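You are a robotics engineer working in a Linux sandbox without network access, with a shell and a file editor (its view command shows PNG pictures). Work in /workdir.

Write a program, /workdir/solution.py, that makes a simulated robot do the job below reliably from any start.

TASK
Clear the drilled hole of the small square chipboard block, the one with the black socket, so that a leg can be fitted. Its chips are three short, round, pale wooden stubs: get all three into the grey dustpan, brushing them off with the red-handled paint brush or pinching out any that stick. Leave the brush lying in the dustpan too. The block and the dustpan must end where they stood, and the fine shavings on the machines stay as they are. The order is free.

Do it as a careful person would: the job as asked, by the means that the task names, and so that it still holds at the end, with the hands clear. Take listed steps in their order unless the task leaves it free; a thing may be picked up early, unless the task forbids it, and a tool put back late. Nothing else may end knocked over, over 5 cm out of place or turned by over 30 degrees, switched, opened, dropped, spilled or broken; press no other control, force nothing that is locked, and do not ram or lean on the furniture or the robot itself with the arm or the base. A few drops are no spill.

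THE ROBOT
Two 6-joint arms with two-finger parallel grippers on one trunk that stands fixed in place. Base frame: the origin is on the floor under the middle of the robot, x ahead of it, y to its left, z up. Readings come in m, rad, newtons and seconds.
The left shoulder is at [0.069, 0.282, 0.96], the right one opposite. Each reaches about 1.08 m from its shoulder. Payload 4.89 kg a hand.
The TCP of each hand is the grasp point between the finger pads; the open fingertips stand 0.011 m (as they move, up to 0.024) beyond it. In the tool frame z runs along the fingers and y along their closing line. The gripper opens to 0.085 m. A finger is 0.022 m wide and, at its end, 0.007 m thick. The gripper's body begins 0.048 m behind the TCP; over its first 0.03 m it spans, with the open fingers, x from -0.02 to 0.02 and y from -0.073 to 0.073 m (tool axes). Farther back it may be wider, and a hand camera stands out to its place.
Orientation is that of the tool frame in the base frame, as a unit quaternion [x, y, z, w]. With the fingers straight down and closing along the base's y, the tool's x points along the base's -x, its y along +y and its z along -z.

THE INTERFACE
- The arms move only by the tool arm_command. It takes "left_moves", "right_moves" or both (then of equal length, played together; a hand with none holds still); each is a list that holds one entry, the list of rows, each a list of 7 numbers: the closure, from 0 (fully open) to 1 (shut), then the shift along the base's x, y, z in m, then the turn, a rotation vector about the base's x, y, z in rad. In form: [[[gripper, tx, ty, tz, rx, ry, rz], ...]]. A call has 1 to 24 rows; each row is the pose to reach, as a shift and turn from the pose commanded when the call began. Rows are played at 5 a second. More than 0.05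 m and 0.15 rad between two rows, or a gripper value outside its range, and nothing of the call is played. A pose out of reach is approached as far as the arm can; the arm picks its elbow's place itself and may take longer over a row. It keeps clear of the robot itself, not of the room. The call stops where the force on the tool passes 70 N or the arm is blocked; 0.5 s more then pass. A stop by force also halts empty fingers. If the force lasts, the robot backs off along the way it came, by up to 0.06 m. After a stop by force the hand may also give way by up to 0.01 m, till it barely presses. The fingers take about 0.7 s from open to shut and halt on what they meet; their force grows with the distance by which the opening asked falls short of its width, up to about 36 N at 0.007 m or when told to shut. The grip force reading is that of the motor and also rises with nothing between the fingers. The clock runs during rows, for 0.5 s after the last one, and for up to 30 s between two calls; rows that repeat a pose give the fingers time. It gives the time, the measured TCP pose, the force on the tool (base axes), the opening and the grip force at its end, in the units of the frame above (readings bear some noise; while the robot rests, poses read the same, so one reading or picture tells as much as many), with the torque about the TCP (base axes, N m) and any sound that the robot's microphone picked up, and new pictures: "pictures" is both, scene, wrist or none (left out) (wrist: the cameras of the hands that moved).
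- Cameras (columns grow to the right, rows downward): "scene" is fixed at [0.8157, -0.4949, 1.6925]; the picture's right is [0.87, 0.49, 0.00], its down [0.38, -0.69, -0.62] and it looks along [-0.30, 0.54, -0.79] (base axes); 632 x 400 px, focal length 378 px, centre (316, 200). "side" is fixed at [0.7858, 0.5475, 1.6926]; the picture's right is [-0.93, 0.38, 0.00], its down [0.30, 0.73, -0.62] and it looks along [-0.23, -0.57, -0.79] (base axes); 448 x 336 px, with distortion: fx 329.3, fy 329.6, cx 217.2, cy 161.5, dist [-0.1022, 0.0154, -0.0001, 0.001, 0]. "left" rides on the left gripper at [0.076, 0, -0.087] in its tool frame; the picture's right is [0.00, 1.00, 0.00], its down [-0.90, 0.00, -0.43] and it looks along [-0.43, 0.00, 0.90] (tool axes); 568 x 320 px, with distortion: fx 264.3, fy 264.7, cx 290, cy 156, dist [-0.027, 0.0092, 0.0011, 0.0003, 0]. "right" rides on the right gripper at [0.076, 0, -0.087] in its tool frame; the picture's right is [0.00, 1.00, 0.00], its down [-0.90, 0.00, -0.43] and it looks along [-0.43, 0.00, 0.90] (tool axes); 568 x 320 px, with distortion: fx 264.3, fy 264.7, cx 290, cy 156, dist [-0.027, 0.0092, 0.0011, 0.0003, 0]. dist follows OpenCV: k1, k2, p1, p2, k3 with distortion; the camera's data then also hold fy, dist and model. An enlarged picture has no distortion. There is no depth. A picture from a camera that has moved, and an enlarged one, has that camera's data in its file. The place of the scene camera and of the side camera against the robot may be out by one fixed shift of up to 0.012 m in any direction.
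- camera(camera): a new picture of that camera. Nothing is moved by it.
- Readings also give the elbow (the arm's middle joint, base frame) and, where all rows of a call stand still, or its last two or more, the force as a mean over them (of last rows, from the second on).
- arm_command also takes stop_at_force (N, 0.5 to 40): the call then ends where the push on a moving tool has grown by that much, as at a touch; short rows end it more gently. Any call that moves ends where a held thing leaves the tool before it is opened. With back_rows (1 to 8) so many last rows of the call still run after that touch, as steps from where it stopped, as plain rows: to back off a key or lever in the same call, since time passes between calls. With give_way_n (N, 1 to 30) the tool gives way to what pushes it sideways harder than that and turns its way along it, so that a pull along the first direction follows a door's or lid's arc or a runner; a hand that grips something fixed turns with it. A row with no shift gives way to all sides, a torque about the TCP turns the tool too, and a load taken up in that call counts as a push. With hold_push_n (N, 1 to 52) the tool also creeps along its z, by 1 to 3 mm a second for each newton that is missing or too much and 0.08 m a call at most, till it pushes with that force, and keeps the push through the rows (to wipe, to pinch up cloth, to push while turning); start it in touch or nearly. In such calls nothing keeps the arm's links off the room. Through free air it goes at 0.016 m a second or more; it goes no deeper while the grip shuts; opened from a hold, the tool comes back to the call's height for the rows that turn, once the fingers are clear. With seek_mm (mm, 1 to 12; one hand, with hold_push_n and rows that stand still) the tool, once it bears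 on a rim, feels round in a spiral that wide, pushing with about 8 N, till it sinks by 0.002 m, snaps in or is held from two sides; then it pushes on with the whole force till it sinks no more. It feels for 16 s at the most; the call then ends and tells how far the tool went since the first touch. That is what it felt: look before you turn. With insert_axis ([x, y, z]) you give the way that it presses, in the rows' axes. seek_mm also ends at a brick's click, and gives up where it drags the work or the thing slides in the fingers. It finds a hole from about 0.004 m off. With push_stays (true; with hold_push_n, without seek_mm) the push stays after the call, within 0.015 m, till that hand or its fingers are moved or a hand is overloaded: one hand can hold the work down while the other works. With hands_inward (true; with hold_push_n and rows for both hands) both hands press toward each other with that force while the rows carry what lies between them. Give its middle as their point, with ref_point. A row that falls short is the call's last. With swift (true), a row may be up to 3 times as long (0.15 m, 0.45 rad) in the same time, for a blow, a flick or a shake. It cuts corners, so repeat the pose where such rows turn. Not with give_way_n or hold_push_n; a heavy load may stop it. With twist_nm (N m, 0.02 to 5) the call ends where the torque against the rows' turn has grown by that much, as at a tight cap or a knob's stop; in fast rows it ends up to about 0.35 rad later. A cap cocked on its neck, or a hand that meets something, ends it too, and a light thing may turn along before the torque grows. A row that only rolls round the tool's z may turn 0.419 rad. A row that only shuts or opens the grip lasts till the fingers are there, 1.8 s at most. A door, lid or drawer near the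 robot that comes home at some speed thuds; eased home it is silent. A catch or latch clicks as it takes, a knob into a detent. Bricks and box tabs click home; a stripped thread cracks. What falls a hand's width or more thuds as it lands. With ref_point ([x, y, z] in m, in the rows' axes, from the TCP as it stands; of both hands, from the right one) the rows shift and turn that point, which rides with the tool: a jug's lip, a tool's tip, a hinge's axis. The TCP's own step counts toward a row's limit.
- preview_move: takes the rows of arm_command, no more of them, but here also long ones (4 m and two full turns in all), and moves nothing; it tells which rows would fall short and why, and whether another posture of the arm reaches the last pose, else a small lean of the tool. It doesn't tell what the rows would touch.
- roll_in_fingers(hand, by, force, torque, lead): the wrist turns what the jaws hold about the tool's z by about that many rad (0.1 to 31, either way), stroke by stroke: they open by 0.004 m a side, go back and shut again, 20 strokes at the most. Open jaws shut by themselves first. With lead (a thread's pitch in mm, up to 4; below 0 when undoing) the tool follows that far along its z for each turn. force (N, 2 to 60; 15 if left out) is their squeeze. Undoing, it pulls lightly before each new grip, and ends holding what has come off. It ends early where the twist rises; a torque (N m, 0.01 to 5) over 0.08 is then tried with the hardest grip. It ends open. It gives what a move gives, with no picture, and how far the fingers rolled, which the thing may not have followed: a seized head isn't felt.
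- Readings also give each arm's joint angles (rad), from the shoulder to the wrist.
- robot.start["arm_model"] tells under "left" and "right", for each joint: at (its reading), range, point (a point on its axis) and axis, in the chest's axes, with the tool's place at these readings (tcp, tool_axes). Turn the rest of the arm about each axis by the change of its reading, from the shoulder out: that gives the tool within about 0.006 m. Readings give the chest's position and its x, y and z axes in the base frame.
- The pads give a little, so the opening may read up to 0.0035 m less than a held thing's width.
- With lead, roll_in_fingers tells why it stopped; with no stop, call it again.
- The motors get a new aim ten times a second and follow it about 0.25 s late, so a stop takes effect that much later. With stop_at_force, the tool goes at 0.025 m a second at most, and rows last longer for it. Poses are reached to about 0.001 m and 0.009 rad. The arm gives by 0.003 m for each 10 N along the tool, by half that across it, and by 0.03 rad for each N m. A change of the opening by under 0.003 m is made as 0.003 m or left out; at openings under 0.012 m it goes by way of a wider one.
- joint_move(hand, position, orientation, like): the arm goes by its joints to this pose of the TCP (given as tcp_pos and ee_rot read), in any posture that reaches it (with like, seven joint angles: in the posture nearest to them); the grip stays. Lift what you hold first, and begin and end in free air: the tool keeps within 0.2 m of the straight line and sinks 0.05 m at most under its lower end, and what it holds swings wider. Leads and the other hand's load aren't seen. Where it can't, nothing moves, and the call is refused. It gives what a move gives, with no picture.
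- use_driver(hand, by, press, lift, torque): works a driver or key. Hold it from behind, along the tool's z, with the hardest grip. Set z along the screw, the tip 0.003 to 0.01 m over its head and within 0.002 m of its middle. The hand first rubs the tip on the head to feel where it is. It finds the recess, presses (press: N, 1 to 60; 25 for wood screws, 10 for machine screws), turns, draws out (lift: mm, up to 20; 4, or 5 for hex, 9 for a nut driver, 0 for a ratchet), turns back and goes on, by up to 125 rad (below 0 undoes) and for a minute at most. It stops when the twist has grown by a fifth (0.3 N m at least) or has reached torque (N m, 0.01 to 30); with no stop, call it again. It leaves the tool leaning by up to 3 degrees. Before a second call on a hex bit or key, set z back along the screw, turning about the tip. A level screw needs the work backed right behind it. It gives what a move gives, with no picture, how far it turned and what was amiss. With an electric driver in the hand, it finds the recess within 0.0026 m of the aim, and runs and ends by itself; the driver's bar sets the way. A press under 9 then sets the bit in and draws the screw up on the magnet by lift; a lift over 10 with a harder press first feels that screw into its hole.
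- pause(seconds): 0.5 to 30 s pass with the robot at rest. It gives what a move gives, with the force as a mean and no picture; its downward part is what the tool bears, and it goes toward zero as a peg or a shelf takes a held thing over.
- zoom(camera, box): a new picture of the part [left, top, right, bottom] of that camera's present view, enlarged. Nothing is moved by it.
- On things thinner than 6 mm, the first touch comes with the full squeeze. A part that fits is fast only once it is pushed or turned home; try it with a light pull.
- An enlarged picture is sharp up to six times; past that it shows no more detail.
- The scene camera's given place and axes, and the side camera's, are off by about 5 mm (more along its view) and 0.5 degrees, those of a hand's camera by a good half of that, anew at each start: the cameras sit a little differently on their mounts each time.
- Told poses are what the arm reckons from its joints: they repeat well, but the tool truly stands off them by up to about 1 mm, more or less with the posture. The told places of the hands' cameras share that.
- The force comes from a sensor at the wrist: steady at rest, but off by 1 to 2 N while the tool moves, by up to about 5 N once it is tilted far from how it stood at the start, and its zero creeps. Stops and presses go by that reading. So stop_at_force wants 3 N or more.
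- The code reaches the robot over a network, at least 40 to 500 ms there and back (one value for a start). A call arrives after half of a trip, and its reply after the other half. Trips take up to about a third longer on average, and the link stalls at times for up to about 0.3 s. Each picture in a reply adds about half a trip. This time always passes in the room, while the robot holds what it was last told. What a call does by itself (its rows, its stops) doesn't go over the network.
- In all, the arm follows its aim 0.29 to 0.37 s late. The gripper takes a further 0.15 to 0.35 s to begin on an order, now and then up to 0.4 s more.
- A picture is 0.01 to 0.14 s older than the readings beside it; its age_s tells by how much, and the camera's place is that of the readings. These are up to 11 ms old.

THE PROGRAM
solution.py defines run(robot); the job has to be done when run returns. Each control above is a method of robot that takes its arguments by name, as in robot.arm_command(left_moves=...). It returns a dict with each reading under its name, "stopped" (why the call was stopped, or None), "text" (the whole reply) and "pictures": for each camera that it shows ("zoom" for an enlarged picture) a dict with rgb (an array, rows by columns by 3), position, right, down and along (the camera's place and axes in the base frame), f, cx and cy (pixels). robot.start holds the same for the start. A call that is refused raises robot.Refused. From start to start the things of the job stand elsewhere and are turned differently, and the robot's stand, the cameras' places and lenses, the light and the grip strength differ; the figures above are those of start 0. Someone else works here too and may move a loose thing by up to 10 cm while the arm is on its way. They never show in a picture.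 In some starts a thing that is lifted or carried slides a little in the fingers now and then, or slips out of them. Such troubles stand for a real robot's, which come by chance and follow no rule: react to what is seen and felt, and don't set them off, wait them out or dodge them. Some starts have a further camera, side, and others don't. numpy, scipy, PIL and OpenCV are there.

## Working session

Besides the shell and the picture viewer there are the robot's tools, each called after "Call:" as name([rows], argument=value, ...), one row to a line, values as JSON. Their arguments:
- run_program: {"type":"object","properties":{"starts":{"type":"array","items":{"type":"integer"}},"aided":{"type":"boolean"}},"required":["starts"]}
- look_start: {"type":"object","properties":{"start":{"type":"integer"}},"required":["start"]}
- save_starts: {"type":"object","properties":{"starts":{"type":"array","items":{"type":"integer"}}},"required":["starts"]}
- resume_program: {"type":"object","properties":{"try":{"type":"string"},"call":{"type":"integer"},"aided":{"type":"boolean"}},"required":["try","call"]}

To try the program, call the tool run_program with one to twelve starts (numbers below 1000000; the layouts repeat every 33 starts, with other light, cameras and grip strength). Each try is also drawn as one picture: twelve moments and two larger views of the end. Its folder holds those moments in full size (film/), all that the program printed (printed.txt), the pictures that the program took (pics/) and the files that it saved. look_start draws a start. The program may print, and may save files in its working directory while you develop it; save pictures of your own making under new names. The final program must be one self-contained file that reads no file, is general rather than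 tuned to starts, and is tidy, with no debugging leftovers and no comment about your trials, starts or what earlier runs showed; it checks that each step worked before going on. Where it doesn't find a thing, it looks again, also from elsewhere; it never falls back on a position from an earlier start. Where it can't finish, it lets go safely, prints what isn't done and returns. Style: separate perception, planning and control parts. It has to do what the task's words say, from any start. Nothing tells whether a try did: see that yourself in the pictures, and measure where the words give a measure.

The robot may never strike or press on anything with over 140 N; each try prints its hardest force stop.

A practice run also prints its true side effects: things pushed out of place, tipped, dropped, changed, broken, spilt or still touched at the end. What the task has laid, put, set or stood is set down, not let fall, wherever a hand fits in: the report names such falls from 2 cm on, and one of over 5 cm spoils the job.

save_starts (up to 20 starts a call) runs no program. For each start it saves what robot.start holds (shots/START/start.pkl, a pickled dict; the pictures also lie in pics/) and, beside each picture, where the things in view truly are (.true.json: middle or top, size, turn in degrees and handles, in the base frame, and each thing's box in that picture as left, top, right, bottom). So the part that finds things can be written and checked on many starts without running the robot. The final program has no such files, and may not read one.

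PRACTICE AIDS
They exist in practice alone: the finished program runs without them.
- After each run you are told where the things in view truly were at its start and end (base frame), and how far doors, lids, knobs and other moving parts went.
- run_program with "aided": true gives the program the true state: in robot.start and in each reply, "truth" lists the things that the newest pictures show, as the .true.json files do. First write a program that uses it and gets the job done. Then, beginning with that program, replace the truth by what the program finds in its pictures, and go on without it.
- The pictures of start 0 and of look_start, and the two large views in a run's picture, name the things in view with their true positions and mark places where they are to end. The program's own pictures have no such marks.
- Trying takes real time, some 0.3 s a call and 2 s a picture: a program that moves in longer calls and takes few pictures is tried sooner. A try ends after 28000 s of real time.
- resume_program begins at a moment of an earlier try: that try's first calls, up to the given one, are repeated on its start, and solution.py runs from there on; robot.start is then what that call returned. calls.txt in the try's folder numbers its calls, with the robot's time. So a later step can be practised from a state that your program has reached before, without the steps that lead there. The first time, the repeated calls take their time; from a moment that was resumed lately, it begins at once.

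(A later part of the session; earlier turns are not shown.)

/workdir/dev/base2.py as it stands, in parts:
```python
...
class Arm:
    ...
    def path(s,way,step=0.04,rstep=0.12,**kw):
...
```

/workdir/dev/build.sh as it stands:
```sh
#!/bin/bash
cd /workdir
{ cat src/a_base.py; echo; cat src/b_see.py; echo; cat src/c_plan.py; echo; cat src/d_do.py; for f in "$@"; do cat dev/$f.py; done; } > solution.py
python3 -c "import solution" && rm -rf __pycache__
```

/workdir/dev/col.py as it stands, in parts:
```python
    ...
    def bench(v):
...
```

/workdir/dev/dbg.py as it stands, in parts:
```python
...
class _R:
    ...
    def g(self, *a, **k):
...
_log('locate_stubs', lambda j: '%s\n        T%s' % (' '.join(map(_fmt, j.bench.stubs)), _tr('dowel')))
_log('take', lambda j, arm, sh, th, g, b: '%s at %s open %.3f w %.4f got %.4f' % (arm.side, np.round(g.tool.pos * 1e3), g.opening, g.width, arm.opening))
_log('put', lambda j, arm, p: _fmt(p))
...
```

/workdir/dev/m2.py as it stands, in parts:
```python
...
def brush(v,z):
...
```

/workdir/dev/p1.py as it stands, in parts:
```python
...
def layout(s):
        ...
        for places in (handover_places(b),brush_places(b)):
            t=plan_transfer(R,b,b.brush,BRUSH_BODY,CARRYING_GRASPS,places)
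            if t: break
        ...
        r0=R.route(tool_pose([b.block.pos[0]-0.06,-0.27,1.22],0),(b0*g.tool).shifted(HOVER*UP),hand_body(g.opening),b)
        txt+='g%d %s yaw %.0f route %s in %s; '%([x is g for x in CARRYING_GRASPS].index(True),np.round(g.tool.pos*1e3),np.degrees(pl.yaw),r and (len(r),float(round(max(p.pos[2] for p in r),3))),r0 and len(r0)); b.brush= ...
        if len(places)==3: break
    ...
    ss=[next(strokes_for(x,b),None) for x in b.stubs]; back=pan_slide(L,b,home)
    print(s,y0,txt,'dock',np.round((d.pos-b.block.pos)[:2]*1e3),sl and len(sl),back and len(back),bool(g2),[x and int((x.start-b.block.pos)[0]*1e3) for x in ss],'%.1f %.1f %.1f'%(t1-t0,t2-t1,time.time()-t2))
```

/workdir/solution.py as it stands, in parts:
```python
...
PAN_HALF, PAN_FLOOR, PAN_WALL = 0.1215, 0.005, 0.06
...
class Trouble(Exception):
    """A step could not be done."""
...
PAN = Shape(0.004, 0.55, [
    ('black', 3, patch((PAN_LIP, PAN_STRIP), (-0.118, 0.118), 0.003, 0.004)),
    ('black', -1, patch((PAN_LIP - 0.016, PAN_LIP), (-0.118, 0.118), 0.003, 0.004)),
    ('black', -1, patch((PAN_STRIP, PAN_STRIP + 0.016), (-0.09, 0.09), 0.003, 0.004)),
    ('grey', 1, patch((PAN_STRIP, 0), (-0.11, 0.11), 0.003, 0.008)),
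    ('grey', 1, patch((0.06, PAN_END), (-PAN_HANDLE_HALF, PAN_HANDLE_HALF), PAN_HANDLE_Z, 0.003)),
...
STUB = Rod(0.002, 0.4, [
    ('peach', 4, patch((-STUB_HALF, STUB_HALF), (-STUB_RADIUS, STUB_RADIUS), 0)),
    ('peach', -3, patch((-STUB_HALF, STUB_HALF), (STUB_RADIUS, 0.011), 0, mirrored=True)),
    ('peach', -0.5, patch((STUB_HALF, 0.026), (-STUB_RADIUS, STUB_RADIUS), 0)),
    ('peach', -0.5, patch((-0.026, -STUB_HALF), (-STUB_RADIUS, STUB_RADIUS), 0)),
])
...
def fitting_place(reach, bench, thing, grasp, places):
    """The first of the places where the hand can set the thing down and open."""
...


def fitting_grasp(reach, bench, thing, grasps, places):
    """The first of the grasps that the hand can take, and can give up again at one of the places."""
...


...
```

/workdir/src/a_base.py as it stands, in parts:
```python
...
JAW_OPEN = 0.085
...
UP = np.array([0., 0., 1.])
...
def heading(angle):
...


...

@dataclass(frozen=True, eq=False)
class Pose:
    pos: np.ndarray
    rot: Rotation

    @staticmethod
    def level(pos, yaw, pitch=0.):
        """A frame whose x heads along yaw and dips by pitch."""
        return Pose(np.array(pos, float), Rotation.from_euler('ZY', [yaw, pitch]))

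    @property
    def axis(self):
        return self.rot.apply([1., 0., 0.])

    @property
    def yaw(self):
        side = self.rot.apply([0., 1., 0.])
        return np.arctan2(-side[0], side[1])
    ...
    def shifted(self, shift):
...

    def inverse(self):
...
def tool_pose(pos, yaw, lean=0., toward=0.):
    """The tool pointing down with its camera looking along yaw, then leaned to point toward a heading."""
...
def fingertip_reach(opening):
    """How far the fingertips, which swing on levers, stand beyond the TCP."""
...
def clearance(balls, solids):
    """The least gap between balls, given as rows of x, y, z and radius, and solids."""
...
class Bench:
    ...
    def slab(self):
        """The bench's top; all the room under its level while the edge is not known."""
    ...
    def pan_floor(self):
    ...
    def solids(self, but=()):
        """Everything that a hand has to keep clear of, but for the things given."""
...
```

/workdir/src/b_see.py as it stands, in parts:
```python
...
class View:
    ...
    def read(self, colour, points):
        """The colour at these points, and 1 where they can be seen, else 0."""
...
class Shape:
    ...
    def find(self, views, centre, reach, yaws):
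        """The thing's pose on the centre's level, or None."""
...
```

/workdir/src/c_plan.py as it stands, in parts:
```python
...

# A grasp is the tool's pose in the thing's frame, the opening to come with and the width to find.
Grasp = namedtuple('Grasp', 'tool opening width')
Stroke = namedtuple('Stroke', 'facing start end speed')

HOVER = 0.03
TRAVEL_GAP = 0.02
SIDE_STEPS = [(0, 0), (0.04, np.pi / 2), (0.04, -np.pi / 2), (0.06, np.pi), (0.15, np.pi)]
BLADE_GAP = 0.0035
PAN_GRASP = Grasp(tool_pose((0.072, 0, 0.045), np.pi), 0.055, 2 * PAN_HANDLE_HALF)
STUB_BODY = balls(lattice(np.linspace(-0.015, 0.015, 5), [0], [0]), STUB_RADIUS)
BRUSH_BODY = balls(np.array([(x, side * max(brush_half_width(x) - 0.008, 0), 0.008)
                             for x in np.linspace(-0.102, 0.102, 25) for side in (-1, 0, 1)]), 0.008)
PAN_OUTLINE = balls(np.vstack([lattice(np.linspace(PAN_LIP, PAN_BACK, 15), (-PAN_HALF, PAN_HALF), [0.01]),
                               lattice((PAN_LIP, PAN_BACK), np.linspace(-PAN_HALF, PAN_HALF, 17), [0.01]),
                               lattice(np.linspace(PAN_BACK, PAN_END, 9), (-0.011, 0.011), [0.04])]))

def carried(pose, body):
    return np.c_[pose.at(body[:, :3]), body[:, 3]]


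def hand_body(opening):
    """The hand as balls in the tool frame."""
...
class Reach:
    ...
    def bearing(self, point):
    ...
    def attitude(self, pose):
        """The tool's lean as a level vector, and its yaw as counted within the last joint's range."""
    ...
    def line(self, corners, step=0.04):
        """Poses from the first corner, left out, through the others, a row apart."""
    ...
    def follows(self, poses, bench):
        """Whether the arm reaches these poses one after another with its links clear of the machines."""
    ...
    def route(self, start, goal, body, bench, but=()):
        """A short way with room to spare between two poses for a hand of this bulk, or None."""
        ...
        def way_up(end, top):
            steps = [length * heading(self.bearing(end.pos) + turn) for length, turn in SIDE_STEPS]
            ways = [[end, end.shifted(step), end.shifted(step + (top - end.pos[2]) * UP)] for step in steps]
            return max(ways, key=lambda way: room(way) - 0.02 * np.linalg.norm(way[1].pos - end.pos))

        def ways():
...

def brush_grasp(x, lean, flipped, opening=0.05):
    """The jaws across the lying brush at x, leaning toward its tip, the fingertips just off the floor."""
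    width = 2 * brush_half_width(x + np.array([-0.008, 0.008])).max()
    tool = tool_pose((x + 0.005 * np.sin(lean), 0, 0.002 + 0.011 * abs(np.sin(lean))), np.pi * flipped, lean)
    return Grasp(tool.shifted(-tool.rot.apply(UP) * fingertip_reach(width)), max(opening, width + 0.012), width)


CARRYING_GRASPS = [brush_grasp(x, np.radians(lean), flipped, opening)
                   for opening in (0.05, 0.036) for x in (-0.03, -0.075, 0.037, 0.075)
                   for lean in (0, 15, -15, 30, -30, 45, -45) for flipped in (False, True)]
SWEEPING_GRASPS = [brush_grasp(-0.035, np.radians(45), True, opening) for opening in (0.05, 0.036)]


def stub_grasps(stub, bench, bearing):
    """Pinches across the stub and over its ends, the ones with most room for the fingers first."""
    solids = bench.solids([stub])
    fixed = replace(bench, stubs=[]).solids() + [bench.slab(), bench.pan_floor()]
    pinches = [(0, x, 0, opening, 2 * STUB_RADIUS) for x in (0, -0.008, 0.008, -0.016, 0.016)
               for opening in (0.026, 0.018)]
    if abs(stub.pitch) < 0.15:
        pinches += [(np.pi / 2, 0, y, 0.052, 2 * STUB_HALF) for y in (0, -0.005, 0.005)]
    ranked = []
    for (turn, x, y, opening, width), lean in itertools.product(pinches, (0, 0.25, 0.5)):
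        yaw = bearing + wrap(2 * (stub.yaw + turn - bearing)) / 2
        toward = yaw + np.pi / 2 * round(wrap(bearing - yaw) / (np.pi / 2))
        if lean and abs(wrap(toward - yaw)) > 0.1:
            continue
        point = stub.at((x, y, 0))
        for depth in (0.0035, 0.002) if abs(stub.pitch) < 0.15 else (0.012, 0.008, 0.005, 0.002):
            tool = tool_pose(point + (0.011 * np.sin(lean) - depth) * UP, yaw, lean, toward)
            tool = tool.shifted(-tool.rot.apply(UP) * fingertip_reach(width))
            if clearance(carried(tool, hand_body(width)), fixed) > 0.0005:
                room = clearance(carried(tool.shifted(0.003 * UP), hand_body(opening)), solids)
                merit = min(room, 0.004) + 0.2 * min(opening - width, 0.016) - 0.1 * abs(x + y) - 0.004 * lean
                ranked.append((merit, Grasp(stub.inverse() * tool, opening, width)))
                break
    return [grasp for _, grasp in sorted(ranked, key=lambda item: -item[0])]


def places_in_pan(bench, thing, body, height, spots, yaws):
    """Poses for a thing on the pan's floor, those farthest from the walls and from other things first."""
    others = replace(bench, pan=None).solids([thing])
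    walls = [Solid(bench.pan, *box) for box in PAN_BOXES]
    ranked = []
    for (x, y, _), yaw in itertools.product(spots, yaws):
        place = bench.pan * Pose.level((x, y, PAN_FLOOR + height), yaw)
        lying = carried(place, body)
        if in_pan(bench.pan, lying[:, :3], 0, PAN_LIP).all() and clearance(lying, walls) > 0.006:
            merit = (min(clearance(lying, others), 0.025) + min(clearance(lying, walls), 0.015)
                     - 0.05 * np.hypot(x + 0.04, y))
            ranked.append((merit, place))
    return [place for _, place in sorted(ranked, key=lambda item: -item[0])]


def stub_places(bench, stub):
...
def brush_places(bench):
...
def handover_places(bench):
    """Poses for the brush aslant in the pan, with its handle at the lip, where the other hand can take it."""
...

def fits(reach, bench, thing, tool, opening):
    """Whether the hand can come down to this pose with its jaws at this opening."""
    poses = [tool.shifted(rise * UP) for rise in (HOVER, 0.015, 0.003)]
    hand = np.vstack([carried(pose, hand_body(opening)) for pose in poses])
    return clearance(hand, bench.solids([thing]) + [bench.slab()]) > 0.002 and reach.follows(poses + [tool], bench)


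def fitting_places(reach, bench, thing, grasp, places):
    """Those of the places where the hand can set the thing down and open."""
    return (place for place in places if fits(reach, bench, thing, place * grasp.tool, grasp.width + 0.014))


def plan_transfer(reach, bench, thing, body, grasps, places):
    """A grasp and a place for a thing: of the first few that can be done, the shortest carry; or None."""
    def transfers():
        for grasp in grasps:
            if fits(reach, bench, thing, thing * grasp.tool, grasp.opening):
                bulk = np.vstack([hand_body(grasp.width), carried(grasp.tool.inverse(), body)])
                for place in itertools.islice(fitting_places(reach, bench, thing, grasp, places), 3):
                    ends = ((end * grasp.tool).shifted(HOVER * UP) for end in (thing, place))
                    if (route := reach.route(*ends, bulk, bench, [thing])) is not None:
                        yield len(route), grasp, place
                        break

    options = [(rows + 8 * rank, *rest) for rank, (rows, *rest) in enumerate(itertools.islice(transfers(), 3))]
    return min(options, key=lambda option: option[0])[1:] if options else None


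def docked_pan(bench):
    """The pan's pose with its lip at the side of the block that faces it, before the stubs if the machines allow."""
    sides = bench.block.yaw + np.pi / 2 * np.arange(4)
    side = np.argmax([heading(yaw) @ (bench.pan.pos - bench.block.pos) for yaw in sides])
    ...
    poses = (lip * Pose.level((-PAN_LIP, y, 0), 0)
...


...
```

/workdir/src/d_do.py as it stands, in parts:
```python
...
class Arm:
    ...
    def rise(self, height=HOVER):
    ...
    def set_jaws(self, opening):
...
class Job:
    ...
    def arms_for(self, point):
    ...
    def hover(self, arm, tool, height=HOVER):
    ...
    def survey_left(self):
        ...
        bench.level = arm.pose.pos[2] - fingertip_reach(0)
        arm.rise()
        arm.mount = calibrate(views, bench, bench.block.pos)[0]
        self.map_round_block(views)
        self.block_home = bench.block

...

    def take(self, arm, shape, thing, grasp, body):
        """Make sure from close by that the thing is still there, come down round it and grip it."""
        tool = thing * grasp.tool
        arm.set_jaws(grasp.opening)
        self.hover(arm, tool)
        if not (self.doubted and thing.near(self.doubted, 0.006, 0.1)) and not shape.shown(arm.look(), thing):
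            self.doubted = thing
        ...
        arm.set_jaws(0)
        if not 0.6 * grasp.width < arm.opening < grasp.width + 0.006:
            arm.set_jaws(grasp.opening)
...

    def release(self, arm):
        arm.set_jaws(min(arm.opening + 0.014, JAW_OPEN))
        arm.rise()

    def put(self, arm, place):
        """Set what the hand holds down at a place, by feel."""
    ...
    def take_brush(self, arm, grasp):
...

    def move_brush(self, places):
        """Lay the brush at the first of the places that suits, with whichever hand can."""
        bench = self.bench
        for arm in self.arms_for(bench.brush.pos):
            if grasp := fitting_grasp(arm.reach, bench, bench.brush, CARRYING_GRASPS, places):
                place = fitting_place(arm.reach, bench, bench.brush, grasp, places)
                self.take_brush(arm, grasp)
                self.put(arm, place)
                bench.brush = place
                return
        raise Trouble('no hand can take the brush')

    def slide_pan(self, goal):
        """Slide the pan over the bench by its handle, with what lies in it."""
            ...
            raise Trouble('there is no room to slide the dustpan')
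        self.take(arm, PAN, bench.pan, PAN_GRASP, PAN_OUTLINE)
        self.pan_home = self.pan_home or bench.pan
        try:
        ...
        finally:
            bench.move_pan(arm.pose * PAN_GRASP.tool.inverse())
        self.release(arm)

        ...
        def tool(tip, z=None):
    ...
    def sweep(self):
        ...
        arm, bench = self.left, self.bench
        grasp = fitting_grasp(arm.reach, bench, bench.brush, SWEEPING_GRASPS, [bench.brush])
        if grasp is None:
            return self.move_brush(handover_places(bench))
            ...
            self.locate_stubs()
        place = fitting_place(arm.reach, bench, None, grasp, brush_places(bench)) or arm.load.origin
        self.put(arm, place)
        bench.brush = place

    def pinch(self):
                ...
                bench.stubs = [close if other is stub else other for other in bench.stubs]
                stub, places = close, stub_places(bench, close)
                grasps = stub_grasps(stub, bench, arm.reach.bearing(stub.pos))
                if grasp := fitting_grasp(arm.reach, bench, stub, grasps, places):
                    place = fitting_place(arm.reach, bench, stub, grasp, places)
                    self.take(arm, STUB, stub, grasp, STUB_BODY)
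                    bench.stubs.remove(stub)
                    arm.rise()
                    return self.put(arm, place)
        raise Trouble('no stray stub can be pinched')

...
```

```bash
cd /workdir && python3 - <<'E'
p='src/c_plan.py'; s=open(p).read()
a=s.index("def fits(reach"); b=s.index("def fitting_places")
s=s[:a]+'''def finger_room(bench, thing, tool, opening):
    """The hand's least gap to other things as it comes down to this pose with its jaws at this opening."""
    hand = [carried(tool.shifted(rise * UP), hand_body(opening)) for rise in (HOVER, 0.015, 0.003)]
    return clearance(np.vstack(hand), bench.solids([thing]))


def fits(reach, bench, thing, tool, opening):
    return finger_room(bench, thing, tool, opening) > 0.002 and reach.follows([tool.shifted(HOVER * UP), tool], bench)


'''+s[b:]
a=s.index("def plan_transfer"); b=s.index("def docked_pan")
s=s[:a]+'''def plan_transfer(reach, start, bench, thing, body, grasps, places):
    """A grasp and a place for a thing: of the first few that can be done, the shortest carry; or None."""
    def transfers():
        for grasp in grasps:
            above = (thing * grasp.tool).shifted(HOVER * UP)
            if not fits(reach, bench, thing, thing * grasp.tool, grasp.opening):
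                continue
            bulk = np.vstack([hand_body(grasp.width), carried(grasp.tool.inverse(), body)])
            for place in itertools.islice(fitting_places(reach, bench, thing, grasp, places), 2):
                carry = reach.route(above, (place * grasp.tool).shifted(HOVER * UP), bulk, bench, [thing])
                if carry is not None:
                    if reach.route(start, above, hand_body(grasp.opening), bench) is not None:
                        yield len(carry), grasp, place
                    break

    options = [(rows + 8 * rank, *rest) for rank, (rows, *rest) in enumerate(itertools.islice(transfers(), 3))]
    return min(options, key=lambda option: option[0])[1:] if options else None


'''+s[b:]
a=s.index("CARRYING_GRASPS ="); b=s.index("def stub_grasps")
s=s[:a]+'''SWEEPING_GRASPS = [brush_grasp(-0.035, np.radians(45), True, opening) for opening in (0.05, 0.036)]


def carrying_grasps(bench):
    """Grasps on the brush: upright and at its waist by choice, others where they have more room."""
    ranked = []
    for x, lean, flipped, opening in itertools.product((-0.03, -0.075, 0.037, 0.075), np.radians(range(-45, 46, 15)),
                                                       (False, True), (0.05, 0.036)):
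        grasp = brush_grasp(x, lean, flipped, opening)
        room = finger_room(bench, bench.brush, bench.brush * grasp.tool, grasp.opening)
        ranked.append((min(room, 0.015) - 0.04 * abs(x + 0.03) - 0.003 * abs(lean) + 0.25 * opening, grasp))
    return best_first(ranked)


'''+s[b:]
s=s.replace("    return [grasp for _, grasp in sorted(ranked, key=lambda item: -item[0])]","    return best_first(ranked)").replace("    return [place for _, place in sorted(ranked, key=lambda item: -item[0])]","    return best_first(ranked)")
s=s.replace("def carried(pose, body):",'''def best_first(ranked):
    """The items of (merit, item) pairs by falling merit."""
    return [item for _, item in sorted(ranked, key=lambda pair: -pair[0])]


def carried(pose, body):''')
s=s.replace("                room = clearance(carried(tool.shifted(0.003 * UP), hand_body(opening)), solids)\n","                room = finger_room(bench, stub, tool, opening)\n").replace("    solids = bench.solids([stub])\n    fixed = replace(bench, stubs=[]).solids() + [bench.slab(), bench.pan_floor()]","    fixed = replace(bench, stubs=[]).solids() + [bench.slab(), bench.pan_floor()]")
open(p,'w').write(s)
p='dev/p1.py'; s=open(p).read()
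s=s.replace("plan_transfer(R,b,b.brush,BRUSH_BODY,CARRYING_GRASPS,places)","plan_transfer(R,tool_pose([b.block.pos[0]-0.06,-0.27,1.22],0),b,b.brush,BRUSH_BODY,carrying_grasps(b),places)")
s=s.replace("'g%d %s yaw","'room %.0f att %s op %.0f %s yaw").replace("[x is g for x in CARRYING_GRASPS].index(True)","1e3*finger_room(b,b0,b0*g.tool,g.opening),np.degrees(R.attitude(b0*g.tool)).round(),g.opening*1e3")
s=s.replace("'dock',np.round((d.pos-b.block.pos)[:2]*1e3),sl and len(sl),back and len(back),bool(g2),[x and int((x.start-b.block.pos)[0]*1e3) for x in ss],","bool(sl and back and g2 and all(ss)),")
open(p,'w').write(s)
E
python3 dev/p1.py
```

```text
0 -0.1 room 86 att [0. 0. 3.] op 50 [-30.   0.  26.] yaw 135 route (20, 0.961) in 7;  True 0.6 0.3 0.4
1 0 room 28 att [ 15.  -1. 175.] op 50 [-25.   0.  28.] yaw 135 route (7, 0.963) in 26;  True 0.6 0.3 0.4
2 -0.1 room 15 att [ 14.  -4. -15.] op 62 [41.  0. 25.] yaw 135 route (10, 0.99) in 9;  True 1.2 0.3 0.4
3 0 room 20 att [ 14.  -4. -16.] op 50 [-35.  -0.  28.] yaw 135 route (27, 1.023) in 12;  True 1.2 0.3 0.4
4 -0.1 room 8 att [45. -3. -4.] op 50 [-62.   0.  26.] yaw 135 route (8, 0.961) in 15;  True 0.9 0.4 0.5
5 -0.05 room 12 att [  43.   12. -164.] op 62 [86.  0. 24.] yaw -135 route (10, 1.019) in 33; room 34 att [ 0.  0. 45.] op 50 [-30.  -0.  26.] yaw 135 route (18, 1.021) in 10;  True 3.0 0.3 0.4
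6 0 room 19 att [-15.  -0. 181.] op 62 [71. -0. 25.] yaw 135 route (8, 0.96) in 27;  True 0.9 0.3 0.5
7 -0.05 room 18 att [ 0.  0. 22.] op 50 [-30.   0.  26.] yaw 135 route (19, 0.991) in 8;  True 1.4 0.3 0.5
8 -0.05 room 21 att [  0.  -0. -24.] op 50 [-30.  -0.  26.] yaw 135 route (5, 0.961) in 7;  True 0.6 0.3 0.5
9 -0.05 room 40 att [  0.  -0. -69.] op 50 [-30.  -0.  26.] yaw 135 route (7, 0.961) in 11;  True 0.6 0.3 0.5
10 -0.1 room 55 att [0. 0. 2.] op 50 [-30.   0.  26.] yaw 135 route (22, 0.991) in 7;  True 0.9 0.3 0.4
11 -0.05 room 88 att [ 0.  0. 34.] op 50 [-30.  -0.  26.] yaw 135 route (14, 0.991) in 8;  True 1.0 0.3 0.5
12 -0.1 room 19 att [ 0.  0. 25.] op 50 [-75.  -0.  25.] yaw 135 route (13, 0.99) in 8;  True 1.6 0.3 0.5
13 -0.05 room 7 att [ 30.  -4. 172.] op 62 [45.  0. 26.] yaw 135 route (11, 0.991) in 34;  True 1.3 0.3 0.4
14 -0.05 room 16 att [  13.    8. -147.] op 62 [33. -0. 25.] yaw 135 route (18, 0.99) in 22;  True 0.9 0.3 0.4
15 0 room 24 att [ 0.  0. 24.] op 50 [-30.   0.  26.] yaw 135 route (19, 0.991) in 8;  True 1.6 0.3 0.5
16 -0.05 room 48 att [ 0. -0. -3.] op 50 [-30.   0.  26.] yaw 135 route (23, 0.991) in 7;  True 0.8 0.3 0.4
17 -0.05 room 9 att [45.  2.  2.] op 62 [26. -0. 24.] yaw 135 route (28, 1.019) in 15;  True 2.0 0.3 0.5
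18 -0.1 room 17 att [ 0.  0. 18.] op 62 [37.  0. 23.] yaw 135 route (20, 0.988) in 9;  True 1.0 0.3 0.5
19 0 room 19 att [  0.  -0. -23.] op 50 [-30.  -0.  26.] yaw 135 route (8, 0.991) in 8;  True 2.0 0.3 0.5
20 -0.05 room 17 att [0. 0. 2.] op 50 [-75.   0.  25.] yaw 135 route (41, 1.16) in 8;  True 1.9 0.3 0.4
21 -0.05 room 46 att [ -0.   0. 163.] op 50 [-75.  -0.  25.] yaw 135 route (33, 0.99) in 24;  True 2.4 0.3 0.4
22 0 room 21 att [  0.  -0. -19.] op 50 [-75.   0.  25.] yaw 135 route (27, 1.02) in 8;  True 4.3 0.3 0.4
23 -0.05 room 19 att [ 0.  0. 15.] op 50 [-30.  -0.  26.] yaw 135 route (11, 0.991) in 8;  True 1.1 0.4 0.5
24 -0.1 room 99 att [  0.  -0. -17.] op 50 [-30.   0.  26.] yaw 135 route (25, 0.991) in 7;  True 0.9 0.3 0.5
25 0 room 28 att [ 0. -0. -4.] op 50 [-30.   0.  26.] yaw 135 route (25, 1.021) in 8;  True 1.6 0.3 0.5
26 -0.05 room 43 att [ -0.   0. 159.] op 50 [-30.   0.  26.] yaw 135 route (5, 0.961) in 24;  True 0.7 0.3 0.5
27 -0.1 room 21 att [0. 0. 5.] op 62 [75. -0. 23.] yaw -135 route (10, 1.018) in 7; room 34 att [ 0.  0. 45.] op 50 [-30.  -0.  26.] yaw 135 route (18, 1.021) in 9;  True 2.6 0.3 0.5
28 0 room 74 att [ 0. -0. -4.] op 50 [-30.   0.  26.] yaw 135 route (21, 0.961) in 8;  True 0.8 0.3 0.5
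29 -0.05 room 17 att [ 15.  -1. 175.] op 50 [-25.   0.  28.] yaw 135 route (9, 0.993) in 26;  True 0.9 0.3 0.5
30 -0.05 room 26 att [ 0.  0. 11.] op 50 [-30.   0.  26.] yaw 135 route (21, 0.991) in 7;  True 1.0 0.3 0.5
31 0 none False 3.3 0.3 0.5
32 0 room 70 att [ 0. -0. -5.] op 50 [-30.   0.  26.] yaw 135 route (23, 0.991) in 8;  True 0.9 0.3 0.5
```

```bash
cd /workdir && cat > /tmp/t.py <<'E'
import sys; sys.path.insert(0,'dev')
from p1 import *
b,L,R,y0=layout(31); start=tool_pose([b.block.pos[0]-0.06,-0.27,1.22],0)
for g in carrying_grasps(b):
    t=b.brush*g.tool
    if not fits(R,b,b.brush,t,g.opening): continue
    body=hand_body(g.opening); up=t.shifted(HOVER*UP)
    print(np.round(g.tool.pos*1e3),g.opening,np.degrees(R.attitude(t)).round(),round(finger_room(b,b.brush,t,g.opening),3),len(list(fitting_places(R,b,b.brush,g,handover_places(b)))),R.route(start,up,body,b) is not None)
    for l,tu in SIDE_STEPS:
        st=l*heading(R.bearing(up.pos)+tu); way=[up,up.shifted(st),up.shifted(st+(1.22-up.pos[2])*UP)]
        P=R.line(way,0.015); print('      ',l,round(tu,1),round(clearance(np.vstack([carried(p,body) for p in P]),b.solids()),3),R.follows(P,b),end='')
    print()
E
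python3 /tmp/t.py
```

```text
[-25.   0.  28.] 0.05 [15.  2.  9.] 0.007 3 False
       0 0 0.007 False       0.04 1.6 0.019 False       0.04 -1.6 -0.033 False       0.06 3.1 -0.014 False       0.15 3.1 -0.023 True
[-25.   0.  28.] 0.036 [15.  2.  9.] 0.009 3 False
       0 0 0.009 False       0.04 1.6 0.017 False       0.04 -1.6 -0.031 False       0.06 3.1 -0.012 False       0.15 3.1 -0.021 True
```

```bash
cd /workdir && python3 - <<'E'
p='src/c_plan.py'; s=open(p).read()
s=s.replace('''# A grasp is the tool's pose in the thing's frame, the opening to come with and the width to find.
Grasp = namedtuple('Grasp', 'tool opening width')
Stroke = namedtuple('Stroke', 'facing start end speed')
''','''@dataclass(frozen=True, eq=False)
class Grasp:
    """The tool's pose in a held thing's frame, the opening to come with, and the width to find.

    A hand that is short of room comes down aside of the thing, and its jaws draw the thing over.
    """
    tool: Pose
    opening: float
    width: float
    aside: float = 0.

    def on(self, thing):
        return thing * self.tool.shifted((0, self.aside, 0))


Stroke = namedtuple('Stroke', 'facing start end speed')
''')
s=s.replace("SIDE_STEPS = [(0, 0), (0.04, np.pi / 2), (0.04, -np.pi / 2), (0.06, np.pi), (0.15, np.pi)]\n","")
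s=s.replace('''            steps = [length * heading(self.bearing(end.pos) + turn) for length, turn in SIDE_STEPS]
            ways = [[end, end.shifted(step), end.shifted(step + (top - end.pos[2]) * UP)] for step in steps]
            return max(ways, key=lambda way: room(way) - 0.02 * np.linalg.norm(way[1].pos - end.pos))
''','''            axes, ranked = Rotation.from_euler('z', self.bearing(end.pos)), []
            for step, back in itertools.product(((0, 0), (0, 0.04), (0, -0.04), (-0.08, 0)), (0, 0.15)):
                aside = end.shifted(axes.apply([*step, 0]))
                way = [end, aside, aside.shifted(axes.apply([-back, 0, top - end.pos[2]]))]
                ranked.append((room(way) - 0.02 * (np.hypot(*step) + back), way))
            return next((way for way in best_first(ranked) if self.follows(self.line(way), bench)), [end])
''')
s=s.replace('''def brush_grasp(x, lean, flipped, opening=0.05):''','''def brush_grasp(x, lean, flipped, play, aside=0.):''')
s=s.replace("max(opening, width + 0.012), width)","\n                 min(width + 2 * (play + abs(aside)), JAW_OPEN), width, aside)").replace("fingertip_reach(width)), \n","fingertip_reach(width)),\n")
s=s.replace("True, opening) for opening in (0.05, 0.036)]","True, play) for play in (0.013, 0.006)]")
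a=s.index("    for x, lean, flipped, opening in"); b=s.index("def stub_grasps")
s=s[:a]+'''    for x, lean, flipped, (play, aside) in itertools.product(
            (-0.03, -0.075, 0.037, 0.075), np.radians(range(-45, 46, 15)), (False, True),
            ((0.012, 0), (0.006, 0), (0.006, 0.011), (0.006, -0.011))):
        grasp = brush_grasp(x, lean, flipped, play, aside)
        room = finger_room(bench, bench.brush, grasp.on(bench.brush), grasp.opening)
        cost = 0.04 * abs(x + 0.03) + 0.003 * abs(lean) + 0.2 * abs(aside) - 0.4 * play
        ranked.append((min(room, 0.015) - cost, grasp))
    return best_first(ranked)


'''+s[b:]
s=s.replace("above = (thing * grasp.tool).shifted(HOVER * UP)","above = grasp.on(thing).shifted(HOVER * UP)").replace("fits(reach, bench, thing, thing * grasp.tool, grasp.opening)","fits(reach, bench, thing, grasp.on(thing), grasp.opening)")
open(p,'w').write(s)
p='dev/p1.py'; s=open(p).read()
s=s.replace("b0*g.tool","g.on(b0)").replace("g.opening*1e3","g.opening*1e3+g.aside*1e6")
open(p,'w').write(s)
E
python3 dev/p1.py
```

```text
0 -0.1 room 86 att [0. 0. 3.] op 47 [-30.   0.  26.] yaw 135 route (20, 0.961) in 7;  True 0.8 0.3 0.5
1 0 room 28 att [ 15.  -1. 175.] op 47 [-25.   0.  28.] yaw 135 route (7, 0.963) in 26;  True 0.8 0.3 0.5
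2 -0.1 room 15 att [ 14.  -4. -15.] op 62 [41.  0. 25.] yaw 135 route (10, 0.99) in 9;  True 2.0 0.3 0.5
3 0 room 20 att [ 14.  -4. -16.] op 47 [-35.  -0.  28.] yaw 135 route (27, 1.023) in 11;  True 1.8 0.3 0.5
4 -0.1 room 8 att [45. -3. -4.] op 53 [-62.   0.  26.] yaw 135 route (8, 0.961) in 15;  True 1.4 0.3 0.5
5 -0.05 room 9 att [14.  4. 16.] op -10937 [-70.   0.  27.] yaw 135 route (13, 0.992) in 13;  True 2.3 0.3 0.5
6 0 room 21 att [-15.  -0. 181.] op 74 [71. -0. 25.] yaw 135 route (8, 0.96) in 27;  True 1.1 0.3 0.5
7 -0.05 room 18 att [ 0.  0. 22.] op 47 [-30.   0.  26.] yaw 135 route (19, 0.991) in 13;  True 1.4 0.3 0.4
8 -0.05 room 21 att [  0.  -0. -24.] op 47 [-30.  -0.  26.] yaw 135 route (5, 0.961) in 7;  True 0.8 0.3 0.4
9 -0.05 room 40 att [  0.  -0. -69.] op 47 [-30.  -0.  26.] yaw 135 route (7, 0.961) in 11;  True 0.7 0.3 0.4
10 -0.1 room 55 att [0. 0. 2.] op 47 [-30.   0.  26.] yaw 135 route (22, 0.991) in 7;  True 1.2 0.3 0.4
11 -0.05 room 88 att [ 0.  0. 34.] op 47 [-30.  -0.  26.] yaw 135 route (14, 0.991) in 8;  True 1.3 0.3 0.4
12 -0.1 room 19 att [ 0.  0. 25.] op 53 [-75.  -0.  25.] yaw 135 route (13, 0.99) in 8;  True 1.8 0.3 0.4
13 -0.05 room 18 att [ 45.  -6. 172.] op -10943 [-17.   0.  26.] yaw 135 route (10, 0.991) in 34;  True 2.2 0.3 0.4
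14 -0.05 room 15 att [  13.    8. -147.] op 74 [33. -0. 25.] yaw 135 route (18, 0.99) in 22;  True 1.4 0.3 0.5
15 0 room 24 att [ 0.  0. 24.] op 47 [-30.   0.  26.] yaw 135 route (19, 0.991) in 12;  True 1.6 0.3 0.5
16 -0.05 room 48 att [ 0. -0. -3.] op 47 [-30.   0.  26.] yaw 135 route (23, 0.991) in 7;  True 1.3 0.3 0.5
17 -0.05 room 13 att [45.  2.  2.] op 11084 [26. -0. 24.] yaw 135 route (28, 1.019) in 15;  True 3.0 0.3 0.4
18 -0.1 room 15 att [ 0.  0. 18.] op 74 [37.  0. 23.] yaw 135 route (20, 0.988) in 32;  True 2.6 0.3 0.5
19 0 room 19 att [ -0.   0. 157.] op 47 [-30.   0.  26.] yaw 135 route (8, 0.991) in 34;  True 3.2 0.3 0.5
20 -0.05 room 14 att [15.  1.  2.] op 47 [-35.  -0.  28.] yaw 135 route (41, 1.163) in 8;  True 2.3 0.3 0.4
21 -0.05 room 46 att [  0.  -0. -17.] op 53 [-75.   0.  25.] yaw 135 route (33, 1.08) in 8;  True 1.7 0.3 0.5
22 0 room 23 att [ 28. -10. -19.] op 47 [-39.  -0.  28.] yaw 135 route (35, 1.083) in 13;  True 2.1 0.3 0.5
23 -0.05 room 20 att [ 0.  0. 15.] op 47 [-30.  -0.  26.] yaw 135 route (11, 0.991) in 8;  True 1.6 0.3 0.5
24 -0.1 room 99 att [  0.  -0. -17.] op 47 [-30.   0.  26.] yaw 135 route (25, 0.991) in 7;  True 1.2 0.3 0.5
25 0 room 28 att [ 0. -0. -4.] op 47 [-30.   0.  26.] yaw 135 route (25, 1.021) in 10;  True 1.7 0.3 0.5
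26 -0.05 room 43 att [ -0.   0. 159.] op 47 [-30.   0.  26.] yaw 135 route (5, 0.961) in 24;  True 0.8 0.3 0.5
27 -0.1 room 9 att [-15.  -1.   5.] op -10916 [71. -0. 25.] yaw 135 route (8, 0.96) in 7;  True 1.3 0.3 0.5
28 0 room 74 att [ 0. -0. -4.] op 47 [-30.   0.  26.] yaw 135 route (21, 0.961) in 8;  True 0.9 0.3 0.5
29 -0.05 room 18 att [ 15.  -1. 175.] op 47 [-25.   0.  28.] yaw 135 route (9, 0.993) in 26;  True 1.3 0.3 0.5
30 -0.05 room 26 att [ 0.  0. 11.] op 47 [-30.   0.  26.] yaw 135 route (21, 0.991) in 7;  True 1.2 0.3 0.5
31 0 room 16 att [15.  2.  9.] op -10943 [-25.   0.  28.] yaw 135 route (12, 0.993) in 13;  True 2.0 0.3 0.5
32 0 room 71 att [ 0. -0. -5.] op 47 [-30.   0.  26.] yaw 135 route (23, 0.991) in 8;  True 1.3 0.3 0.4
```

```bash
cd /workdir && python3 - <<'E'
p='src/d_do.py'; s=open(p).read()
s=s.replace('''    def take(self, arm, shape, thing, grasp, body):''','''    def take(self, arm, shape, thing, grasp, body, height=HOVER):''')
s=s.replace('''        tool = thing * grasp.tool
        arm.set_jaws(grasp.opening)
        self.hover(arm, tool)
''','''        tool = grasp.on(thing)
        arm.set_jaws(grasp.opening)
        self.hover(arm, tool, height)
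''')
s=s.replace('''    def release(self, arm):
        arm.set_jaws(min(arm.opening + 0.014, JAW_OPEN))
        arm.rise()
''','''    def release(self, arm, height=HOVER):
        arm.set_jaws(min(arm.opening + 0.014, JAW_OPEN))
        arm.rise(height)
''')
s=s.replace("self.take(arm, PAN, bench.pan, PAN_GRASP, PAN_OUTLINE)","self.take(arm, PAN, bench.pan, PAN_GRASP, PAN_OUTLINE, PAN_WALL)").replace('''PAN_GRASP.tool.inverse())
        self.release(arm)''','''PAN_GRASP.tool.inverse())
        self.release(arm, PAN_WALL)''')
a=s.index("    def move_brush"); b=s.index("    def slide_pan")
s=s[:a]+'''    def move_brush(self, places):
        """Lay the brush at one of the places, with whichever hand can, or else anywhere in the pan."""
        bench = self.bench
        grasps = carrying_grasps(bench)
        for wanted, arm in itertools.product((places, brush_places(bench)), self.arms_for(bench.brush.pos)):
            if transfer := plan_transfer(arm.reach, arm.pose, bench, bench.brush, BRUSH_BODY, grasps, wanted):
                self.take_brush(arm, transfer.grasp)
                self.put(arm, transfer.place)
                bench.brush = transfer.place
                return
        raise Trouble('no hand can take the brush')

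'''+s[b:]
s=s.replace('''        grasp = fitting_grasp(arm.reach, bench, bench.brush, SWEEPING_GRASPS, [bench.brush])
        if grasp is None:''','''        grasp = next((grasp for grasp in SWEEPING_GRASPS
                      if fits(arm.reach, bench, bench.brush, grasp.on(bench.brush), grasp.opening)), None)
        if grasp is None:''')
s=s.replace("        place = fitting_place(arm.reach, bench, None, grasp, brush_places(bench)) or arm.load.origin\n","        place = next(fitting_places(arm.reach, bench, None, grasp, brush_places(bench)), arm.load.origin)\n")
s=s.replace('''                stub, places = close, stub_places(bench, close)
                grasps = stub_grasps(stub, bench, arm.reach.bearing(stub.pos))
                if grasp := fitting_grasp(arm.reach, bench, stub, grasps, places):
                    place = fitting_place(arm.reach, bench, stub, grasp, places)
                    self.take(arm, STUB, stub, grasp, STUB_BODY)
                    bench.stubs.remove(stub)
                    arm.rise()
                    return self.put(arm, place)
''','''                stub = close
                grasps, places = stub_grasps(stub, bench, arm.reach.bearing(stub.pos)), stub_places(bench, stub)
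                if transfer := plan_transfer(arm.reach, arm.pose, bench, stub, STUB_BODY, grasps, places):
                    self.take(arm, STUB, stub, transfer.grasp, STUB_BODY)
                    bench.stubs.remove(stub)
                    arm.rise()
                    return self.put(arm, transfer.place)
''')
s=s.replace("        arm.rise()\n\n    def sweep","        arm.rise(0.045)\n\n    def sweep")
open(p,'w').write(s)
p='src/c_plan.py'; s=open(p).read()
s=s.replace("Stroke = namedtuple(","Transfer = namedtuple('Transfer', 'grasp place')\nStroke = namedtuple(")
s=s.replace("yield len(carry), grasp, place","yield len(carry), Transfer(grasp, place)")
s=s.replace('''    options = [(rows + 8 * rank, *rest) for rank, (rows, *rest) in enumerate(itertools.islice(transfers(), 3))]
    return min(options, key=lambda option: option[0])[1:] if options else None
''','''    ranked = [(-rows - 8 * rank, transfer) for rank, (rows, transfer) in enumerate(itertools.islice(transfers(), 3))]
    return best_first(ranked)[0] if ranked else None
''')
open(p,'w').write(s)
E
dev/build.sh dbg; wc -l solution.py
```

```text
1466 solution.py
```

Call:
run_program(starts=[24], aided=true)

```text
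start 24: the program crashed; ended at 95 s after 45 calls; force stops 0; side effects: dustpan is still touched; picture: runs/020_start24/film.png
truly, at the start (base frame, m): wooden dowel middle [0.72, 0.316, 0.939], turned -90.0 degrees; dustpan top [0.67, 0.006, 0.905], turned -90.0 degrees; wooden dowel middle [0.72, 0.276, 0.923], turned -90.0 degrees; wooden dowel middle [0.68, 0.316, 0.923], turned -90.0 degrees; oil brush middle [0.68, -0.219, 0.908], turned -17.0 degrees; dustpan middle [0.67, 0.044, 0.932], turned -90.0 degrees; pine filler strip middle [0.615, -0.404, 0.909], turned -93.0 degrees; leg socket middle [0.72, 0.316, 0.925], slid to 0.0 (shut 0.0, open 0.012); leg block middle [0.72, 0.316, 0.909], turned -90.0 degrees; arbor press ram middle [0.93, -0.1, 1.102], slid to -0.0 (shut 0.0, open 0.068); arbor press lever middle [0.911, -0.154, 1.315], turned to -0.0 degrees (shut 0.0, open 70.0)
truly, at the end (base frame, m): wooden dowel middle [0.72, 0.316, 0.939], turned -90.0 degrees; dustpan top [0.67, 0.006, 0.905], turned -90.0 degrees; wooden dowel middle [0.72, 0.276, 0.923], turned -90.0 degrees; wooden dowel middle [0.68, 0.316, 0.923], turned -90.0 degrees; oil brush middle [0.676, -0.033, 0.913], turned 135.0 degrees; dustpan middle [0.67, 0.044, 0.932], turned -90.0 degrees; leg socket middle [0.72, 0.316, 0.925], slid to 0.0 (shut 0.0, open 0.012); leg block middle [0.72, 0.316, 0.909], turned -90.0 degrees; pine filler strip middle [0.615, -0.404, 0.909], turned -93.0 degrees; arbor press ram middle [0.93, -0.1, 1.102], slid to -0.0 (shut 0.0, open 0.068); hinge borer switch middle [0.932, 0.45, 0.994], turned to -0.0 degrees (shut 0.0, open 50.0)
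truly, parts that move: leg socket slides from 0 (shut) to 12 (open) mm: 0 at the start, 0 to 0 on the way, 0 at the end; arbor press ram slides from 0 (shut) to 68 (open) mm: -0 at the start, -0 to -0 on the way, -0 at the end; arbor press lever turns from 0 (shut) to 70 (open) degrees: -0 at the start, -0 to -0 on the way, -0 at the end; hinge borer switch turns from 0 (shut) to 50 (open) degrees: -0 at the start, -0 to -0 on the way, -0 at the end; hinge borer lever turns from 0 (shut) to 45 (open) degrees: -0 at the start, -0 to -0 on the way, -0 at the end; cup bit turns from 0 (shut) to 360 (open) degrees: 0 at the start, 0 to 0 on the way, 0 at the end; hinge borer head slides from 0 (shut) to 75 (open) mm: -0 at the start, -0 to -0 on the way, -0 at the end; sanding disc turns from 0 (shut) to 360 (open) degrees: 0 at the start, 0 to 0 on the way, 0 at the end
#14 t29 c10 survey_left level 0.8996 block (719 316 900 y2 p-0) T(720 316 909 y-90 t0) stubs (719 316 939 y91 p-0) (719 274 923 y91 p-0) (678 315 923 y91 p-0) edge (569 292 900 y1 p-0) mach 5
#21 t46 c2 survey_right brush (680 -221 900 y-16 p-0) T(680 -219 908 y-17 t0) pan (671 37 900 y90 p-0) mach (617 393 900 y1 p-0) (795 -107 900 y-2 p-0) (724 -508 900 y-0 p-0)
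   shown 0.71 of 0.82
#26 t56 c0 take right at [-30.   0.  26.] open 0.047 w 0.0232 got 0.0284
#32 t69 c0 put (676 -33 905 y135 p-0)
#38 t82 c1 locate_brush (675 -36 915 y135 p2) T(676 -33 913 y135 t2)
#40 t84 c0 locate_pan (670 46 900 y90 p-0) T(670 44 932 y-90 t0)
   shown 0.76 of 0.39
Traceback (most recent call last):
  File "solution.py", line 1466, in run
    def run(robot): _run(_R(robot))
                    ~~~~^^^^^^^^^^^
  File "solution.py", line 1411, in run
    stage()
    ~~~~~^^
  File "solution.py", line 1374, in brush_stubs_off
    if (dock := docked_pan(bench)) and self.bring_pan(dock):
                                       ~~~~~~~~~~~~~~^^^^^^
  File "solution.py", line 1366, in bring_pan
    return self.until(lambda: self.bench.pan.near(goal, 0.008, 0.05), lambda: self.slide_pan(goal),
           ~~~~~~~~~~^^^^^^^^^^^^^^^^^^^^^^^^^^^^^^^^^^^^^^^^^^^^^^^^^^^^^^^^^^^^^^^^^^^^^^^^^^^^^^
  File "solution.py", line 1357, in until
    step()
    ~~~~^^
  File "solution.py", line 1366, in <lambda>
    return self.until(lambda: self.bench.pan.near(goal, 0.008, 0.05), lambda: self.slide_pan(goal),
                                                                              ~~~~~~~~~~~~~~^^^^^^
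  File "solution.py", line 1279, in slide_pan
    self.take(arm, PAN, bench.pan, PAN_GRASP, PAN_OUTLINE, PAN_WALL)
    ~~~~~~~~~^^^^^^^^^^^^^^^^^^^^^^^^^^^^^^^^^^^^^^^^^^^^^^^^^^^^^^^
  File "solution.py", line 1449, in g
    print('#%d t%.0f c%.0f %s %s' % (self.left.robot.n, self.left.robot.t, _time.process_time() - t0, name, after(self, *a)))
                                                                                                            ~~~~~^^^^^^^^^^
TypeError: <lambda>() takes 6 positional arguments but 7 were given
```

```bash
cd /workdir && sed -i 's/lambda j, arm, sh, th, g, b:/lambda j, arm, sh, th, g, *b:/' dev/dbg.py && sed -i 's/grasp.width + 0.006:/grasp.width + 0.01:/' src/d_do.py && sed -i 's/(-0.03, -0.075, 0.037, 0.075), np/(-0.035, -0.075, 0.037, 0.075), np/; s/abs(x + 0.03)/abs(x + 0.035)/' src/c_plan.py && dev/build.sh dbg; wc -l src/*; ls runs/020_start24/pics | head -20
```

```text
  233 src/a_base.py
  381 src/b_see.py
  373 src/c_plan.py
  429 src/d_do.py
 1416 total
000_left.json
000_left.png
000_right.json
000_right.png
000_scene.json
000_scene.png
000_side.json
000_side.png
002_left.json
002_left.png
005_left.json
005_left.png
007_left.json
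007_left.png
010_left.json
010_left.png
012_left.json
012_left.png
022_right.json
022_right.png
```

Call:
run_program(starts=[24], aided=true)

```text
start 24: the program ran to its end; ended at 1444 s after 739 calls; force stops 0; side effects: dustpan was pushed out of place; picture: runs/021_start24/film.png
truly, at the start (base frame, m): wooden dowel middle [0.72, 0.316, 0.939], turned -90.0 degrees; dustpan top [0.67, 0.006, 0.905], turned -90.0 degrees; wooden dowel middle [0.72, 0.276, 0.923], turned -90.0 degrees; wooden dowel middle [0.68, 0.316, 0.923], turned -90.0 degrees; oil brush middle [0.68, -0.219, 0.908], turned -17.0 degrees; dustpan middle [0.67, 0.044, 0.932], turned -90.0 degrees; pine filler strip middle [0.615, -0.404, 0.909], turned -93.0 degrees; leg socket middle [0.72, 0.316, 0.925], slid to 0.0 (shut 0.0, open 0.012); leg block middle [0.72, 0.316, 0.909], turned -90.0 degrees; arbor press ram middle [0.93, -0.1, 1.102], slid to -0.0 (shut 0.0, open 0.068); arbor press lever middle [0.911, -0.154, 1.315], turned to -0.0 degrees (shut 0.0, open 70.0)
truly, at the end (base frame, m): wooden dowel middle [0.711, 0.173, 0.909], turned -93.0 degrees; dustpan top [0.685, 0.125, 0.905], turned 88.0 degrees; wooden dowel middle [0.677, 0.177, 0.909], turned -84.0 degrees; wooden dowel middle [0.67, 0.117, 0.909], turned -92.0 degrees; oil brush middle [0.686, 0.161, 0.921], turned -137.0 degrees; pine filler strip middle [0.615, -0.404, 0.909], turned -93.0 degrees; leg socket middle [0.72, 0.318, 0.925], slid to 0.0 (shut 0.0, open 0.012); leg block middle [0.72, 0.318, 0.909], turned -91.0 degrees
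truly, parts that move: leg socket slides from 0 (shut) to 12 (open) mm: 0 at the start, 0 to 0 on the way, 0 at the end; arbor press ram slides from 0 (shut) to 68 (open) mm: -0 at the start, -0 to -0 on the way, -0 at the end; arbor press lever turns from 0 (shut) to 70 (open) degrees: -0 at the start, -0 to -0 on the way, -0 at the end; hinge borer switch turns from 0 (shut) to 50 (open) degrees: -0 at the start, -0 to -0 on the way, -0 at the end; hinge borer lever turns from 0 (shut) to 45 (open) degrees: -0 at the start, -0 to -0 on the way, -0 at the end; cup bit turns from 0 (shut) to 360 (open) degrees: 0 at the start, 0 to 0 on the way, 0 at the end; hinge borer head slides from 0 (shut) to 75 (open) mm: -0 at the start, -0 to -0 on the way, -0 at the end; sanding disc turns from 0 (shut) to 360 (open) degrees: 0 at the start, 0 to 0 on the way, 0 at the end
 (676 188 904 y8 p73)
        T(711 173 909 y-93 t45) (677 177 909 y-84 t1) (670 117 909 y-92 t2)
Looking again: there is no room to slide the dustpan.
#446 t872 c0 locate_pan (683 82 900 y-92 p-0) T(684 87 932 y88 t0)
Looking again: there is no room to slide the dustpan.
#448 t874 c0 locate_pan (683 82 900 y-92 p-0) T(684 87 932 y88 t0)
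Looking again: there is no room to slide the dustpan.
#450 t876 c0 locate_pan (683 83 900 y-92 p-0) T(684 87 932 y88 t0)
Looking again: there is no room to slide the dustpan.
#452 t878 c0 locate_pan (683 82 900 y-92 p-0) T(684 87 932 y88 t0)
#468 t905 c8 locate_stubs (676 188 903 y4 p76)
        T(711 173 909 y-93 t45) (677 177 909 y-84 t1) (670 117 909 y-92 t2)
Looking again: no stray stub can be pinched.
#495 t962 c7 locate_stubs (676 184 902 y101 p-49)
        T(711 173 909 y-93 t45) (677 177 909 y-84 t1) (670 117 909 y-92 t2)
Looking again: no stray stub can be pinched.
#522 t1013 c8 locate_stubs (675 186 906 y38 p70)
        T(711 173 909 y-93 t45) (677 177 909 y-84 t1) (670 117 909 y-92 t2)
Looking again: no stray stub can be pinched.
#549 t1066 c7 locate_stubs (675 185 907 y68 p65)
        T(711 173 909 y-93 t45) (677 177 909 y-84 t1) (670 117 909 y-92 t2)
Looking again: no stray stub can be pinched.
#576 t1120 c7 locate_stubs (676 187 903 y100 p-41)
        T(711 173 909 y-93 t45) (677 177 909 y-84 t1) (670 117 909 y-92 t2)
Looking again: no stray stub can be pinched.
#603 t1174 c8 locate_stubs (676 189 904 y7 p76)
        T(711 173 909 y-93 t45) (677 177 909 y-84 t1) (670 117 909 y-92 t2)
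Looking again: no stray stub can be pinched.
#630 t1227 c8 locate_stubs (676 184 902 y103 p-53)
        T(711 173 909 y-93 t45) (677 177 909 y-84 t1) (670 117 909 y-92 t2)
Looking again: no stray stub can be pinched.
#657 t1283 c8 locate_stubs (676 187 905 y32 p70)
        T(711 173 909 y-93 t45) (677 177 909 y-84 t1) (670 117 909 y-92 t2)
Looking again: no stray stub can be pinched.
#684 t1335 c7 locate_stubs (675 187 906 y32 p70)
        T(711 173 909 y-93 t45) (677 177 909 y-84 t1) (670 117 909 y-92 t2)
Looking again: no stray stub can be pinched.
#711 t1386 c8 locate_stubs (675 186 907 y45 p70)
        T(711 173 909 y-93 t45) (677 177 909 y-84 t1) (670 117 909 y-92 t2)
Looking again: no stray stub can be pinched.
#738 t1438 c7 locate_stubs (676 186 905 y31 p70)
        T(711 173 909 y-93 t45) (677 177 909 y-84 t1) (670 117 909 y-92 t2)
Not done: only 0 of 3 stubs are seen in the dustpan; the dustpan is not back in its place.
```

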